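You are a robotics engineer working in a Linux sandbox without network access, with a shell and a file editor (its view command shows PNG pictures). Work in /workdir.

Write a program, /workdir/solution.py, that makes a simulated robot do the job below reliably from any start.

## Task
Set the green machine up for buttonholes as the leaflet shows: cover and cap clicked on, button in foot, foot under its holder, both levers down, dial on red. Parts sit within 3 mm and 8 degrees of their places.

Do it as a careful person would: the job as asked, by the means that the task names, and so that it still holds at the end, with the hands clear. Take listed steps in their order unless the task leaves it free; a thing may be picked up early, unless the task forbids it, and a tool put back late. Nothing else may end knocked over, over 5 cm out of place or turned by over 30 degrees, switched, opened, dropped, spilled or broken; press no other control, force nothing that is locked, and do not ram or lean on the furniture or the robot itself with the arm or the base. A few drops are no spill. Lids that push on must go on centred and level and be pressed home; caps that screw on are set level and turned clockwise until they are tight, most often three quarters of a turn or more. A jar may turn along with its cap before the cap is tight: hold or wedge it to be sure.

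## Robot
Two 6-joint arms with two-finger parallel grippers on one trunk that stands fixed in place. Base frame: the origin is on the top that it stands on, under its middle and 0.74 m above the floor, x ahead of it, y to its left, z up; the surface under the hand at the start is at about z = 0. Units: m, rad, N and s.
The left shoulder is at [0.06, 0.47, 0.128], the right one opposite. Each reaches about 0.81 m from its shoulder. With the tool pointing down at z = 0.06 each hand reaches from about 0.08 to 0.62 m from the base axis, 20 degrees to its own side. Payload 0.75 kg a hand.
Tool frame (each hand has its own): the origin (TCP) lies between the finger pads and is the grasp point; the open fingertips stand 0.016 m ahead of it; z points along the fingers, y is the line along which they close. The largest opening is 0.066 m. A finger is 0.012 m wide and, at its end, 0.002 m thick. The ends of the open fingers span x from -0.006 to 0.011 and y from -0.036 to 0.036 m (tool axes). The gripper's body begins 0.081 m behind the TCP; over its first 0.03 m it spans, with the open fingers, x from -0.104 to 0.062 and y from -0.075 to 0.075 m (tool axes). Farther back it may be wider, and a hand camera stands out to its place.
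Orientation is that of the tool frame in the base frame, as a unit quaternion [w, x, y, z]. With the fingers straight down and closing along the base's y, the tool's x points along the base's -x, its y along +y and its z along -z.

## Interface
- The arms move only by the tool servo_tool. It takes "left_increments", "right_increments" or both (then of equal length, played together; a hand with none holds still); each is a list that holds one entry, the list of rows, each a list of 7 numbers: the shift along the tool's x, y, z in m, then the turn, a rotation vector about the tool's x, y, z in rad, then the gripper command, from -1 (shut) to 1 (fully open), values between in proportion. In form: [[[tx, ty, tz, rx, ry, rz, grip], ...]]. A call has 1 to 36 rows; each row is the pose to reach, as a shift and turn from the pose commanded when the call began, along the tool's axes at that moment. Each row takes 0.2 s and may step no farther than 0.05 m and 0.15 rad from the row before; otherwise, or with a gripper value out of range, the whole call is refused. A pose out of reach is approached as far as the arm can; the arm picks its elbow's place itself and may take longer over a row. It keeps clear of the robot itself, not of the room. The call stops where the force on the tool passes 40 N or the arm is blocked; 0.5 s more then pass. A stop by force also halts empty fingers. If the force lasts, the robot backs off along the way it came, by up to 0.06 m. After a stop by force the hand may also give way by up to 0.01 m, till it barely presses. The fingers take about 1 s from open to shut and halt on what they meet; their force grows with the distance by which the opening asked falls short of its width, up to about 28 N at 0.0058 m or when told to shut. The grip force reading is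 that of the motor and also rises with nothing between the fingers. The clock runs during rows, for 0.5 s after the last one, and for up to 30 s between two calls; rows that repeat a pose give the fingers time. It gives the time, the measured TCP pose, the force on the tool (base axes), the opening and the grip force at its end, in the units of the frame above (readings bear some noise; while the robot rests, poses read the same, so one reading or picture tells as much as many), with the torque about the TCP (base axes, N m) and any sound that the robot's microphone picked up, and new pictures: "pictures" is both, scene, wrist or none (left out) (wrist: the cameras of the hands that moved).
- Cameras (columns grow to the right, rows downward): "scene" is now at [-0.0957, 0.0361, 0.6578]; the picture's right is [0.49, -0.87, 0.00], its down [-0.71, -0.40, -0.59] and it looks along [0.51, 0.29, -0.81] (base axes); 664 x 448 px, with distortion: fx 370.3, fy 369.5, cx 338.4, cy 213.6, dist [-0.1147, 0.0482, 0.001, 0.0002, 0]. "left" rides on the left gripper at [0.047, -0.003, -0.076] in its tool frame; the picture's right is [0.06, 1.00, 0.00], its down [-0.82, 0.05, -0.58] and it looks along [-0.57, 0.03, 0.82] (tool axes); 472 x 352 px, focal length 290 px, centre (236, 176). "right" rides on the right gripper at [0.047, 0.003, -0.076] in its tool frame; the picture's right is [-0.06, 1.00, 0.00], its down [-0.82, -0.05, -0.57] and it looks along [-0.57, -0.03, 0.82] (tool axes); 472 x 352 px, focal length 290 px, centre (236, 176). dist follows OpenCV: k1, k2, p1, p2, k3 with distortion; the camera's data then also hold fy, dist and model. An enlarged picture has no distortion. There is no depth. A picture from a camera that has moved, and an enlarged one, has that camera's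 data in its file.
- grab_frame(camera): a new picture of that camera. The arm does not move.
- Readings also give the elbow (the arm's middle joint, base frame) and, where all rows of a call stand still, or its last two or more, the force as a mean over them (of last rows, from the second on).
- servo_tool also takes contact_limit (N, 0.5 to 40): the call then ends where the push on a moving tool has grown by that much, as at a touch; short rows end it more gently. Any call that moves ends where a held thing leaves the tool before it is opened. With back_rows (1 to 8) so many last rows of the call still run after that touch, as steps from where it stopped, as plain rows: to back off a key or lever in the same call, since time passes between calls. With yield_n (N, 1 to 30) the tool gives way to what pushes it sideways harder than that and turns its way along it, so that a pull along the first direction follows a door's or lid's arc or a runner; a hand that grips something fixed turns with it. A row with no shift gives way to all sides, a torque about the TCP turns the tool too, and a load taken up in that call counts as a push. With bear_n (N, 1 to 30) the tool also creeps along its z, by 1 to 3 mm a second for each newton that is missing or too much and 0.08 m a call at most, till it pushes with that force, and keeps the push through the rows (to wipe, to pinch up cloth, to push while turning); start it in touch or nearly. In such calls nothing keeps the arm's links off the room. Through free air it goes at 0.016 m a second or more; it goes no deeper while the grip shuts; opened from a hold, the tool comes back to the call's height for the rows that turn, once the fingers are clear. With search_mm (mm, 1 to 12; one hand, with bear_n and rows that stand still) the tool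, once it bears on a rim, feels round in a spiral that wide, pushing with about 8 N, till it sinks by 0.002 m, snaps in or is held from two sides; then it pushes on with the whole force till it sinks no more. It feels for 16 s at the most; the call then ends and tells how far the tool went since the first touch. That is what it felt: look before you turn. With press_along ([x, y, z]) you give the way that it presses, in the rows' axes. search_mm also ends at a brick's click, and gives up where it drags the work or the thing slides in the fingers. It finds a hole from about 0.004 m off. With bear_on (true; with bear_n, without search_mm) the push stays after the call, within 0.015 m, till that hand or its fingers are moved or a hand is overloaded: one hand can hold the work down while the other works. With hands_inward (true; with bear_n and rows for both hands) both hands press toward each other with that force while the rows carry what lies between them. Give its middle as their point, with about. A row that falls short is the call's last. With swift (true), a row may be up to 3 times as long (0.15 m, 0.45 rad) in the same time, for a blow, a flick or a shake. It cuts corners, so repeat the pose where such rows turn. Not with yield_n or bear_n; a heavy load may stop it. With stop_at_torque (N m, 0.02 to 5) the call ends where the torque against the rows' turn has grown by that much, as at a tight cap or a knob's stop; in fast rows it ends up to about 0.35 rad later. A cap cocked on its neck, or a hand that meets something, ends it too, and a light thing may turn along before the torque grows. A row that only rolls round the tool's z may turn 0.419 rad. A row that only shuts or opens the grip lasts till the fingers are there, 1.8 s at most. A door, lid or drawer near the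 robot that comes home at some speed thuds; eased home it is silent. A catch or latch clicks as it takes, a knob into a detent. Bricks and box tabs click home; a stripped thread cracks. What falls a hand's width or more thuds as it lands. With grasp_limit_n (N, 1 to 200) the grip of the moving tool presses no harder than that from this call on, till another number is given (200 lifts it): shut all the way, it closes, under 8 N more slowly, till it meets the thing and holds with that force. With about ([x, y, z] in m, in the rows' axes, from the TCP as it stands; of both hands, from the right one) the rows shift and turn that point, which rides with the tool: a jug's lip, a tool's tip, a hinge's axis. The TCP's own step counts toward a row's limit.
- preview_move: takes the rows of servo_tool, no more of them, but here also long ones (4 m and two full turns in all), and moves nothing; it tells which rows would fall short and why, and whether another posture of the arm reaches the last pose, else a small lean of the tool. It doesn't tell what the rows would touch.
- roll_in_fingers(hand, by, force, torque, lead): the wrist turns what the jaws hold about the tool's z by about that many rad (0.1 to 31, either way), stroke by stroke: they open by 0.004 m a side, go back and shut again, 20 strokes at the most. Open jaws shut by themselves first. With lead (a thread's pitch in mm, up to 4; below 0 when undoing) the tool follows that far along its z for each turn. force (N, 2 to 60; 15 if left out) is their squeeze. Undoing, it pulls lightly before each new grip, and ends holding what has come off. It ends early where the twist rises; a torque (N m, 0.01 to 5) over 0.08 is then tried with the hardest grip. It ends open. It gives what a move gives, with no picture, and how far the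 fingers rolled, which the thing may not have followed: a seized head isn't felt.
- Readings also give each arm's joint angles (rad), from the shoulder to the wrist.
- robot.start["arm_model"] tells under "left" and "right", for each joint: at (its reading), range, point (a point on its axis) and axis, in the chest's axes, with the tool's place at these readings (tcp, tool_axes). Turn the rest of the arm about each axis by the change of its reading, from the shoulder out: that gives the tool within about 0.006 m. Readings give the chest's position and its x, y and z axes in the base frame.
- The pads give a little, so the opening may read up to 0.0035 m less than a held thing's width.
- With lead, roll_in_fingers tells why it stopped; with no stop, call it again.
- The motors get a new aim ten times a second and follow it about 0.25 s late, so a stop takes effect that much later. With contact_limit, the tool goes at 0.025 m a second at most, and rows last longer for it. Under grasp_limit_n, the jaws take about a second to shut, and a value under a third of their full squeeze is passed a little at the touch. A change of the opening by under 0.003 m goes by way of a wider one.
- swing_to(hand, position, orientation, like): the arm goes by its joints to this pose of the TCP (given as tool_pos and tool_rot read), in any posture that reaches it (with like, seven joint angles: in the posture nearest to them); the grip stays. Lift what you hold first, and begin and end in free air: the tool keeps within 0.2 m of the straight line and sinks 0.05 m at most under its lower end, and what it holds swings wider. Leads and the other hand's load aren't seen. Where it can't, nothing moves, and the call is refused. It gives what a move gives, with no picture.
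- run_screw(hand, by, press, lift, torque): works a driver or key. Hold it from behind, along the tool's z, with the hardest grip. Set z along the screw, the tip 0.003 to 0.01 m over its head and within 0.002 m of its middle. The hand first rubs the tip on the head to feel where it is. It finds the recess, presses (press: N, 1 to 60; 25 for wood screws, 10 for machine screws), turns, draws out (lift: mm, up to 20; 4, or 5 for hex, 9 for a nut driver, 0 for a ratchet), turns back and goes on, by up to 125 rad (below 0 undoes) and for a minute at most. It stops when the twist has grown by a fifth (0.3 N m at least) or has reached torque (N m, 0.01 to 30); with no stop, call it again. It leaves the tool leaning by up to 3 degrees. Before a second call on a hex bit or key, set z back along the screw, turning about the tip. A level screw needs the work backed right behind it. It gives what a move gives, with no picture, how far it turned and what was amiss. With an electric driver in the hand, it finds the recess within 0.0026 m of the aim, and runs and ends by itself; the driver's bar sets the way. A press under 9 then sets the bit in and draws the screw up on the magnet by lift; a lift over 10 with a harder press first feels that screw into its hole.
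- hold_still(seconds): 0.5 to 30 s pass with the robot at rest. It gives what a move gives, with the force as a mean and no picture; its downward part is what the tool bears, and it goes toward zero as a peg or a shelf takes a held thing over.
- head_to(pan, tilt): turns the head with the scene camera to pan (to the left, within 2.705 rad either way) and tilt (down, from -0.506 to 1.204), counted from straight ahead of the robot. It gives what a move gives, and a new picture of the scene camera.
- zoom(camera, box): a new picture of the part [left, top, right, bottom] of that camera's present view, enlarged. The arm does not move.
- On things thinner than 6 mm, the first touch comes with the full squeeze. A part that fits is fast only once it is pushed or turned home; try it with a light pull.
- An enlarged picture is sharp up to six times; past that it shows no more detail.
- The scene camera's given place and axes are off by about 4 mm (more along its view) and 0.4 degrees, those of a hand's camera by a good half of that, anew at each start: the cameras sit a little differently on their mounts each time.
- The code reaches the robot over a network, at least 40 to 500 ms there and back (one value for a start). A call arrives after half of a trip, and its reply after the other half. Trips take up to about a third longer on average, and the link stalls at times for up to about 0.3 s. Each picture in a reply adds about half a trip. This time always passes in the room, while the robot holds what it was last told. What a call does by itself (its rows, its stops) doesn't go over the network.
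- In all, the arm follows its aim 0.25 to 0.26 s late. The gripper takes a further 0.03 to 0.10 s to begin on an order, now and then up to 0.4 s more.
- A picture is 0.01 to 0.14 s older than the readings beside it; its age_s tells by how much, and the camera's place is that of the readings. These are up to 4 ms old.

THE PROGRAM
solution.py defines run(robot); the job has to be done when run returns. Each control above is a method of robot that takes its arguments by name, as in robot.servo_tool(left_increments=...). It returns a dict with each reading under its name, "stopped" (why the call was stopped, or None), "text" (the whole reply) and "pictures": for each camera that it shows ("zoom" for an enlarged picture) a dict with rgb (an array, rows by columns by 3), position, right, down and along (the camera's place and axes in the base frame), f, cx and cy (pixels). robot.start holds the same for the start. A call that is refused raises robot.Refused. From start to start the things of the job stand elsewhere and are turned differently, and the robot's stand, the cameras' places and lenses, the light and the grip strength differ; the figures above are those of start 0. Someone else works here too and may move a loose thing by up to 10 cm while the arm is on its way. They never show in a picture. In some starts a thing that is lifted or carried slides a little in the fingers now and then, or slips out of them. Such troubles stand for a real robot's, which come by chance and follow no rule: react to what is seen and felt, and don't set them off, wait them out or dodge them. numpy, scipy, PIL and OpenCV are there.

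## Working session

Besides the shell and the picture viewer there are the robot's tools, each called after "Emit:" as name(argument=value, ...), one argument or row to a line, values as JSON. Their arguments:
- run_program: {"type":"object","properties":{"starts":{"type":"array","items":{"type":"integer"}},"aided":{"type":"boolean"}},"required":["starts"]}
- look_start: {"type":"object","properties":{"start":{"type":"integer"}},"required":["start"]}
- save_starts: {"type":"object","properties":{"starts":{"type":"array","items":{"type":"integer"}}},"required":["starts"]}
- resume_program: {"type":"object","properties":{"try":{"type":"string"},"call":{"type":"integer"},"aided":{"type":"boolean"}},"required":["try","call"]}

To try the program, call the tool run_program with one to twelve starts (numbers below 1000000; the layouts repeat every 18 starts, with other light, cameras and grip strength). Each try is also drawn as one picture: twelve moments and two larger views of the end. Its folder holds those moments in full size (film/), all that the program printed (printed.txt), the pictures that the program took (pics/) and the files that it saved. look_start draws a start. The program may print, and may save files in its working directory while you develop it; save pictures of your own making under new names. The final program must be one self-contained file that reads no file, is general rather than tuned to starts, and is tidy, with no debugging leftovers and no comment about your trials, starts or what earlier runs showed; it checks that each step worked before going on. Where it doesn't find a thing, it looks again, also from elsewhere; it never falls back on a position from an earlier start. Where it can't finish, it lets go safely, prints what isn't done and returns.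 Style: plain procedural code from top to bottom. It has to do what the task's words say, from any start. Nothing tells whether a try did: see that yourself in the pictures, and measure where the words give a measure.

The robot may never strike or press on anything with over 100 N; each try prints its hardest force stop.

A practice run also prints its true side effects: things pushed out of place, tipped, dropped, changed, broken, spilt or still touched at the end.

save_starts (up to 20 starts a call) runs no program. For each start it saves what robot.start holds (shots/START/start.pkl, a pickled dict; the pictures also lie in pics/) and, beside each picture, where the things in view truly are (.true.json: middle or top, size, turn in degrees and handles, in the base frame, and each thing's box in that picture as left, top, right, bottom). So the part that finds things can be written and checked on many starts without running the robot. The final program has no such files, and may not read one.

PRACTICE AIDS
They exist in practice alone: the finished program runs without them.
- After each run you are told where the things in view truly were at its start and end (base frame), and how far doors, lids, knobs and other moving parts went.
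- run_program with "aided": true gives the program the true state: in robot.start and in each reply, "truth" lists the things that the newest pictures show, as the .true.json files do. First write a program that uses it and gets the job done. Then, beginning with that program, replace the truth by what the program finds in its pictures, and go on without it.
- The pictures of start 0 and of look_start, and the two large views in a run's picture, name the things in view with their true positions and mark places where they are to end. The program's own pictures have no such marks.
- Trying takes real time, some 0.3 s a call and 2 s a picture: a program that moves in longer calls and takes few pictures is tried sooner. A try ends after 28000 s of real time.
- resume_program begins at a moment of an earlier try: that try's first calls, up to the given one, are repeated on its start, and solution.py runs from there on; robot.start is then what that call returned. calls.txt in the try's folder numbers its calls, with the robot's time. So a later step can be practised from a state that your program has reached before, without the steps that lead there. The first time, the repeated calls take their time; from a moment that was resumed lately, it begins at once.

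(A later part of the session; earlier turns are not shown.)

```bash
cd /workdir; ls; wc -l src/*.py dev/*.py
```

```text
dev
mk.sh
pics
runs
shots
solution.py
src
start0
    64 src/a_geom.py
   311 src/b_edges.py
    41 src/c_kin.py
    70 src/d_parts.py
    44 src/e_machine.py
   163 src/f_survey.py
   114 src/g_bulk.py
   345 src/h_move.py
   179 src/i_look.py
   139 src/j_plan.py
   294 src/k_hands.py
    88 src/l_controls.py
    56 src/m_run.py
    14 dev/an1.py
    26 dev/an10.py
    36 dev/an11.py
    21 dev/an12.py
    12 dev/an13.py
    13 dev/an14.py
    11 dev/an2.py
     7 dev/an3.py
    14 dev/an4.py
    22 dev/an5.py
    28 dev/an6.py
    17 dev/an7.py
    12 dev/an8.py
    29 dev/an9.py
    46 dev/ba0.py
    47 dev/base.py
    34 dev/base2.py
   117 dev/base3.py
    38 dev/calib.py
    34 dev/cam2.py
    17 dev/col.py
    32 dev/dv.py
    11 dev/ed.py
    29 dev/fake.py
    36 dev/fing.py
    14 dev/foot.py
    36 dev/foot2.py
     6 dev/io_.py
    11 dev/lf.py
    33 dev/mach.py
    33 dev/mach2.py
    46 dev/mach3.py
    51 dev/mach4.py
    16 dev/mont.py
    13 dev/near.py
     7 dev/o1.py
     4 dev/o2.py
    25 dev/o3.py
    48 dev/parts.py
    29 dev/pl.py
    16 dev/rt.py
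    23 dev/sv.py
     0 dev/t.py
    18 dev/t1.py
     9 dev/t2.py
    24 dev/t_prev.py
    38 dev/tiles.py
     8 dev/tr.py
    18 dev/tri.py
     6 dev/v1.py
    14 dev/v2.py
    21 dev/vw.py
     9 dev/vz.py
     9 dev/w2.py
    31 dev/why.py
    19 dev/why2.py
  3246 total
```

```bash
cd /workdir; cat src/a_geom.py src/b_edges.py
```

```text
"""Sets the green sewing machine up for buttonholes, in the order of its leaflet.

Every thing is known by a small model of its edges. Fitting these models to the pictures tells
where the things are, where the hand truly is and how a part lies in the fingers.
Shapes are given in mm, all else in m and rad; poses are 4 x 4 matrices.
"""
import re

import cv2
import numpy as np
from scipy.spatial.transform import Rotation

MM = 0.001
DEG = np.pi / 180
X, Y, Z = np.eye(3)


# ---------------------------------------------------------------- poses

def unit(v):
    v = np.asarray(v, float)
    return v / np.maximum(np.linalg.norm(v, axis=-1, keepdims=True), 1e-12)


def pose(place=(0, 0, 0), turn=(0, 0, 0)):
    """The pose with this place and this turn (a matrix or a rotation vector)."""
    turn = np.asarray(turn, float)
    T = np.eye(4)
    T[:3, :3] = turn if turn.ndim == 2 else cv2.Rodrigues(turn)[0]
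    T[:3, 3] = place
    return T


def inv(T):
    return pose(-T[:3, :3].T @ T[:3, 3], T[:3, :3].T)


def apply(T, points):
    return np.asarray(points, float) @ T[:3, :3].T + T[:3, 3]


def turn_of(T):
    return Rotation.from_matrix(T[:3, :3]).as_rotvec()


def yaw_of(T):
    return np.arctan2(T[1, 0] - T[0, 1], T[0, 0] + T[1, 1])


def wrap(angle):
    return (angle + np.pi) % (2 * np.pi) - np.pi


def shifted(T, by):
    return pose(by) @ T


def turned(T, by, about):
    return pose(about, by) @ pose(-np.asarray(about)) @ T


def tool_axes(heading, lean=0.0):
    """Fingers down, the hand's camera facing heading, the fingertips leant that way by lean."""
    return (pose(turn=Z * heading) @ pose(turn=-Y * lean))[:3, :3] @ np.diag([-1.0, 1.0, -1.0])


# ---------------------------------------------------------------- edge models
# A row of a model: point, tangent, direction to the inside, outward normal of the face that has
# to be seen (or 0), the change of colour from outside to inside (or 0: any), radius of a limb.

ANY = (0, 0, 0)
DARK = (-0.58, -0.58, -0.58)
LIGHT = (0.58, 0.58, 0.58)
RED = (0.75, -0.55, -0.35)
CREAM = (0.95, -0.1, 0.1)
BLUE = (-0.7, 0.0, 0.7)
YELLOW = (0.3, 0.1, -0.9)
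LABEL = (-0.2, -0.8, 0.55)


def edge_rows(points, tangents, inside, face, tone, limb=0.0):
    n = len(points)
    columns = [np.asarray(points) * MM, unit(tangents), unit(inside), face, tone]
    return np.column_stack([np.broadcast_to(c, (n, 3)) for c in columns] + [np.full(n, limb * MM)])


def line(a, b, inside, face=Z, tone=ANY, step=2.5):
    a, b = np.array(a, float), np.array(b, float)
    n = max(2, int(np.linalg.norm(b - a) / step))
    return edge_rows(a + np.outer((np.arange(n) + 0.5) / n, b - a), b - a, inside, face, tone)


def circle(centre, radius, tone=ANY, face=Z, span=(0, 360), n=None):
    """A level circle; with face 'out' or 'in' it is seen only where its wall faces the camera."""
    n = n or int(np.clip(radius * 3.5, 14, 56) * (span[1] - span[0]) / 360 + 1)
    a = (span[0] + (np.arange(n) + 0.5) / n * (span[1] - span[0])) * DEG
    out = np.column_stack([np.cos(a), np.sin(a), 0 * a])
    if isinstance(face, str):
        face = out if face == 'out' else -out
    return edge_rows(np.asarray(centre) + radius * out, np.cross(Z, out), -out, face, tone)


def rectangle(low, high, tone=ANY, corner=0.5, step=2.5, face=None):
    """The sides of a rectangle that is level or faces the robot, less its corners."""
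    low, high = np.array(low, float), np.array(high, float)
    flat = int(np.argmin(high - low))
    face = (Z if flat == 2 else -X) if face is None else face
    rows = []
    for along in {0, 1, 2} - {flat}:
        across = 3 - flat - along
        for at, sign in ((low, 1), (high, -1)):
            a, b = at.copy(), at.copy()
            a[along], b[along] = low[along] + corner, high[along] - corner
            rows.append(line(a, b, sign * np.eye(3)[across], face, tone, step))
    return np.vstack(rows)


def limbs(centre, low, high, radius, tone=ANY, step=2.5):
    """The two outlines of an upright cylinder."""
    n = max(2, int((high - low) / step))
    points = [(*centre, z) for z in low + (np.arange(n) + 0.5) / n * (high - low)]
    return np.vstack([edge_rows(points, Z, X, ANY, tone, side * radius) for side in (1, -1)])


def moved(edges, T):
    edges = edges.copy()
    edges[:, 0:3] = apply(T, edges[:, 0:3])
    for k in (3, 6, 9):
        edges[:, k:k + 3] = edges[:, k:k + 3] @ T[:3, :3].T
    return edges


def disc(centre, radius, tone=ANY, span=(0, 360)):
    """A circle that faces the robot; its angles count from the top."""
    return moved(circle((0, 0, 0), radius, tone, span=span), pose(np.array(centre) * MM, -Y * np.pi / 2))


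def box(x, y, z):
    return np.array([[x[0], y[0], z[0]], [x[1], y[1], z[1]]], float) * MM


def drum(radius, low, high, centre=(0, 0)):
    return np.array([*centre, radius, low, high], float) * MM


def model(edges, boxes=(), drums=()):
    """Edges, with the boxes and upright cylinders that make up the thing's bulk."""
    return {'edges': np.vstack(edges), 'boxes': list(boxes), 'drums': list(drums)}


def hidden(shape, points, eye):
    """Which points the shape hides from the eye, all in the shape's own frame."""
    ray = eye - points
    ray[np.abs(ray) < 1e-9] = 1e-9
    skin, least = 0.6 * MM, 1.5 * MM / np.linalg.norm(ray, axis=1)
    out = np.zeros(len(points), bool)
    for low, high in shape['boxes']:
        a, b = (low + skin - points) / ray, (high - skin - points) / ray
        out |= np.minimum(np.maximum(a, b).min(1), 1) - np.maximum(np.minimum(a, b).max(1), 0) > least
    for cx, cy, radius, low, high in shape['drums']:
        off = points[:, :2] - (cx, cy)
        square = (ray[:, :2] ** 2).sum(1)
        middle = -(off * ray[:, :2]).sum(1) / square
        half = np.sqrt(np.maximum(middle ** 2 - ((off ** 2).sum(1) - (radius - skin) ** 2) / square, 0))
        a, b = (low + skin - points[:, 2]) / ray[:, 2], (high - skin - points[:, 2]) / ray[:, 2]
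        enter = np.maximum(np.maximum(middle - half, np.minimum(a, b)), 0)
        out |= np.minimum(np.minimum(middle + half, np.maximum(a, b)), 1) - enter > least
    return out


# ---------------------------------------------------------------- fitting models to pictures
# A view holds a picture, its lens, the camera's pose and the things that may stand in the way.

WAYS, RIM = 24, 64


def make_view(picture, camera):
    rgb, f, centre = picture['rgb'], picture['f'], np.array([picture['cx'], picture['cy']]) - 0.5
    if picture.get('dist') is not None:
        lens, plain = (np.array([[f, 0, centre[0]], [0, fy, centre[1]], [0, 0, 1]]) for fy in (picture['fy'], f))
        rgb = cv2.undistort(rgb, lens, np.array(picture['dist'], float), None, plain)
    return {'rgb': rgb, 'log': np.log(rgb.astype(np.float32) + 24), 'camera': camera, 'f': f, 'centre': centre,
            'screens': [], 'mask': None, 'cache': {}}


def camera_of(picture):
    axes = np.column_stack([picture['right'], picture['down'], picture['along']])
    return pose(picture['position'], Rotation.from_matrix(axes).as_matrix())


def project(view, points):
    d = apply(inv(view['camera']), points)
    return view['centre'] + view['f'] * d[..., :2] / np.maximum(d[..., 2:], 1e-3)


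def on_level(view, pixels, height):
    """The points at this height that the pixels show."""
    flat = (np.asarray(pixels, float) - view['centre']) / view['f']
    ray = np.concatenate([flat, np.ones_like(flat[..., :1])], -1) @ view['camera'][:3, :3].T
    eye = view['camera'][:3, 3]
    return eye + ray * ((height - eye[2]) / np.minimum(ray[..., 2:], -1e-6))


def in_sight(view, pixels, margin=3):
    h, w = view['rgb'].shape[:2]
    ok = ((pixels > margin) & (pixels < (w - 1 - margin, h - 1 - margin))).all(1)
    if view['mask'] is not None:
        ok[ok] = view['mask'][pixels[ok, 1].astype(int), pixels[ok, 0].astype(int)] == 0
    return ok


def outline(view, shape, T, margin=3):
    """The edge points that the view should show: in space, in the picture, their normals, their tones."""
    e = shape['edges']
    eye = apply(inv(T), view['camera'][:3, 3])
    points, inside = e[:, 0:3].copy(), e[:, 6:9].copy()
    limb = e[:, 15] != 0
    side = unit(np.cross(e[limb, 3:6], eye - points[limb])) * e[limb, 15:]
    points[limb] += side
    inside[limb] = -unit(side)
    facing = (e[:, 9:12] * unit(eye - points)).sum(1)
    ok = ((facing > 0.12) | ~e[:, 9:12].any(1)) & ~hidden(shape, points, eye)
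    world = apply(T, points)
    for other, place in view['screens']:
        if other is not shape:
            ok &= ~hidden(other, apply(inv(place), world), apply(inv(place), view['camera'][:3, 3]))
    pixels = project(view, world)
    along = unit(project(view, apply(T, points + 1e-4 * e[:, 3:6])) - pixels)
    normals = along[:, ::-1] * (1, -1)
    normals *= np.where(((project(view, apply(T, points + 1e-4 * inside)) - pixels) * normals).sum(1) < 0, -1, 1)[:, None]
    ok &= in_sight(view, pixels, margin) & (apply(inv(view['camera']), world)[:, 2] > 0.02)
    return world[ok], pixels[ok], normals[ok], e[ok, 12:15]


def slopes(view, shrink):
    """The picture's colour gradients, at a fraction of its size."""
    if shrink not in view['cache']:
        image = cv2.GaussianBlur(view['log'], (0, 0), 0.9 * shrink)[::shrink, ::shrink]
        view['cache'][shrink] = [cv2.Sobel(image, cv2.CV_32F, *d, scale=0.125) for d in ((1, 0), (0, 1))]
    return view['cache'][shrink]


def strength(across, along, tone):
    """How much of an edge of that tone the gradients across and along it show."""
    any_tone = ~tone.any(-1)
    plain = np.sqrt((across ** 2).sum(-1))
    return (np.where(any_tone, 0.8 * plain, (across * tone).sum(-1))
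            - 0.7 * np.sqrt((along ** 2).sum(-1)) * np.where(any_tone, 1.0, 0.6))


def response(view, shrink, way, tone):
    """Where the picture has an edge of that tone whose normal points that many steps round; with a blank rim."""
    key = (shrink, way if any(tone) else way % (WAYS // 2), tone)
    if key not in view['cache']:
        gx, gy = slopes(view, shrink)
        a, b = np.float32([np.cos(way * 2 * np.pi / WAYS), np.sin(way * 2 * np.pi / WAYS)])
        s = np.maximum(strength(gx * a + gy * b, gy * a - gx * b, np.float32(tone)), 0).astype(np.float32)
        if view['mask'] is not None:
            s[view['mask'][::shrink, ::shrink] > 0] = 0
        view['cache'][key] = np.pad((255 * s / (s + 0.035)).astype(np.uint8), RIM + 1)
    return view['cache'][key]


def shift_scores(view, shape, T, reach, shrink):
    """How well the outline matches when it is shifted by up to reach pixels."""
    _, pixels, normals, tones = outline(view, shape, T)
    n = min(int(np.ceil(reach / shrink)), RIM)
    total = np.zeros((2 * n + 1, 2 * n + 1), np.uint16)
    if len(pixels) < 8:
        return total.astype(np.float32)
    chosen = np.linspace(0, len(pixels) - 1, min(len(pixels), 160)).astype(int)
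    corners = np.round(pixels[chosen] / shrink).astype(int) + RIM + 1 - n
    ways = np.round(np.arctan2(normals[chosen, 1], normals[chosen, 0]) / (2 * np.pi) * WAYS).astype(int) % WAYS
    for (u, v), way, tone in zip(corners.tolist(), ways.tolist(), tones[chosen].tolist()):
        total += response(view, shrink, way, tuple(tone))[v:v + 2 * n + 1, u:u + 2 * n + 1]
    return total / np.float32(255 * len(chosen))


def nearest_edges(view, pixels, normals, tones, reach):
    """The way from each point along its normal to the best edge, and how clear that edge is."""
    steps = np.arange(-reach - 1, reach + 1.01, 0.5, dtype=np.float32)
    grid = (pixels[:, None] + steps[None, :, None] * normals[:, None]).astype(np.float32)
    gx, gy = (cv2.remap(g, grid[..., 0], grid[..., 1], cv2.INTER_CUBIC) for g in slopes(view, 1))
    a, b = normals[:, 0, None, None], normals[:, 1, None, None]
    s = strength(gx * a + gy * b, gy * a - gx * b, tones[:, None])
    peak = (s[:, 1:-1] >= s[:, :-2]) & (s[:, 1:-1] >= s[:, 2:]) & (s[:, 1:-1] > 0)
    clear = np.where(peak, s[:, 1:-1] / (np.abs(s[:, 1:-1]) + 0.025), 0)
    best = np.argmax(clear * np.exp(-0.5 * (steps[1:-1] / reach) ** 2), 1)
    i = np.arange(len(best))
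    before, at, after = s[i, best], s[i, best + 1], s[i, best + 2]
    way = steps[best + 1] + 0.25 * np.clip((after - before) / np.maximum(2 * at - before - after, 1e-6), -1, 1)
    return way, clear[i, best]


def freedoms(about, shift, turn, axes=np.eye(3)):
    """Ways in which a pose may be off: columns of shift and turn, one standard deviation each."""
    shift, turn = np.broadcast_to(shift, 3), np.broadcast_to(turn, 3)
    columns = [np.r_[a * s, 0, 0, 0] for a, s in zip(axes.T, shift) if s]
    columns += [np.r_[np.cross(about, a), a] * t for a, t in zip(axes.T, turn) if t]
    return np.array(columns).reshape(-1, 6).T


def pixel_motion(view, world, free):
    """How the pixels of these points move with each freedom."""
    moves = free[:3].T[None] + np.cross(free[3:].T[None], world[:, None])
    moves = moves @ view['camera'][:3, :3]
    d = apply(inv(view['camera']), world)[:, None]
    return view['f'] * (moves[..., :2] - moves[..., 2:] * d[..., :2] / d[..., 2:]) / d[..., 2:]


def displaced(T, twist):
    """The pose after a small motion, which is carried out about the pose's own origin."""
    place = T[:3, 3]
    return shifted(turned(T, twist[3:], place), twist[:3] + np.cross(twist[3:], place))


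def refine(views, shape, T, free, start=None, reaches=(6, 4, 3, 2, 2)):
    """Draws the model onto the edges near it. Gives its pose, the share of its edges that were met, how far
    it went along each freedom, and the covariance of that."""
    x = np.zeros(free.shape[1]) if start is None else start.copy()
    met, normal_matrix = 0.0, np.eye(len(x))
    for reach in reaches:
        rows, ways, clears = [], [], []
        for view in views:
            world, pixels, normals, tones = outline(view, shape, displaced(T, free @ x))
            if len(world):
                way, clear = nearest_edges(view, pixels, normals, tones, reach)
                rows.append((pixel_motion(view, world, free) * normals[:, None]).sum(-1))
                ways.append(way)
                clears.append(clear)
        if sum(map(len, ways)) < 10:
            return T, 0.0, 0 * x, np.eye(len(x))
        J, way, clear = np.vstack(rows), np.concatenate(ways), np.concatenate(clears)
        step = np.zeros(len(x))
        for scale in (reach / 2, reach / 3, reach / 4, reach / 4):
            weight = clear ** 2 / (1 + ((way - J @ step) / scale) ** 2) ** 2 / max(1.0, reach / 2) ** 2
            normal_matrix = (J.T * weight) @ J + np.eye(len(x))
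            step = np.linalg.solve(normal_matrix, (J.T * weight) @ way - x)
        x += step
        met = float(np.mean(np.minimum(clear / 0.45, 1) * np.exp(-0.5 * ((way - J @ step) / 0.9) ** 2)))
    return displaced(T, free @ x), met, x, np.linalg.inv(normal_matrix)


def fit(view, shape, T, free, reach, guesses=None, tries=3):
    """Seeks the model within reach pixels of its pose, or of several guesses at it, and refines the best finds.
    A guess is a pose and a start among the freedoms."""
    shrink = int(np.clip(round(reach / 14), 1, 4))
    finds = []
    for guess, start in guesses or [(T, np.zeros(free.shape[1]))]:
        scores = shift_scores(view, shape, displaced(guess, free @ start), reach, shrink)
        tops = (scores == cv2.dilate(scores, np.ones((5, 5)))) & (scores > 0.85 * scores.max())
        for v, u in np.argwhere(tops):
            finds.append((-scores[v, u], len(finds), guess, start, (np.array([u, v]) - len(scores) // 2) * shrink))
    best = (T, 0.0, np.zeros(free.shape[1]), np.eye(free.shape[1]))
    for _, _, guess, start, shift in sorted(finds)[:tries]:
        middle = outline(view, shape, displaced(guess, free @ start))[0].mean(0, keepdims=True)
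        motion = pixel_motion(view, middle, free)[0]
        start = start + motion @ np.linalg.solve(motion.T @ motion + 0.01 * np.eye(2), shift)
        found = refine([view], shape, guess, free, start, (3 + 2 * shrink, 3 + shrink, 4, 3, 3, 2, 2))
        best = max(best, found, key=lambda f: f[1])
    return best


def spread(view, shape, T, free, most):
    """Starts among the freedoms that cover the changes of the outline's form, which no shift makes up for."""
    world = outline(view, shape, T)[0]
    starts = [np.zeros(free.shape[1])]
    if len(world) >= 8:
        motion = pixel_motion(view, world, free)
        form = (motion - motion.mean(0)).transpose(0, 2, 1).reshape(-1, free.shape[1]) / np.sqrt(len(world))
        _, sizes, ways = np.linalg.svd(form, full_matrices=False)
        for size, way in zip(sizes[:4], ways):
            n = min(int(size * 0.8), 4)
            starts = [s + way * k * 5.6 / (2 * n + 1) for s in starts for k in range(-n, n + 1)]
    return [(T, s) for s in sorted(starts, key=np.linalg.norm)[:most]]
```

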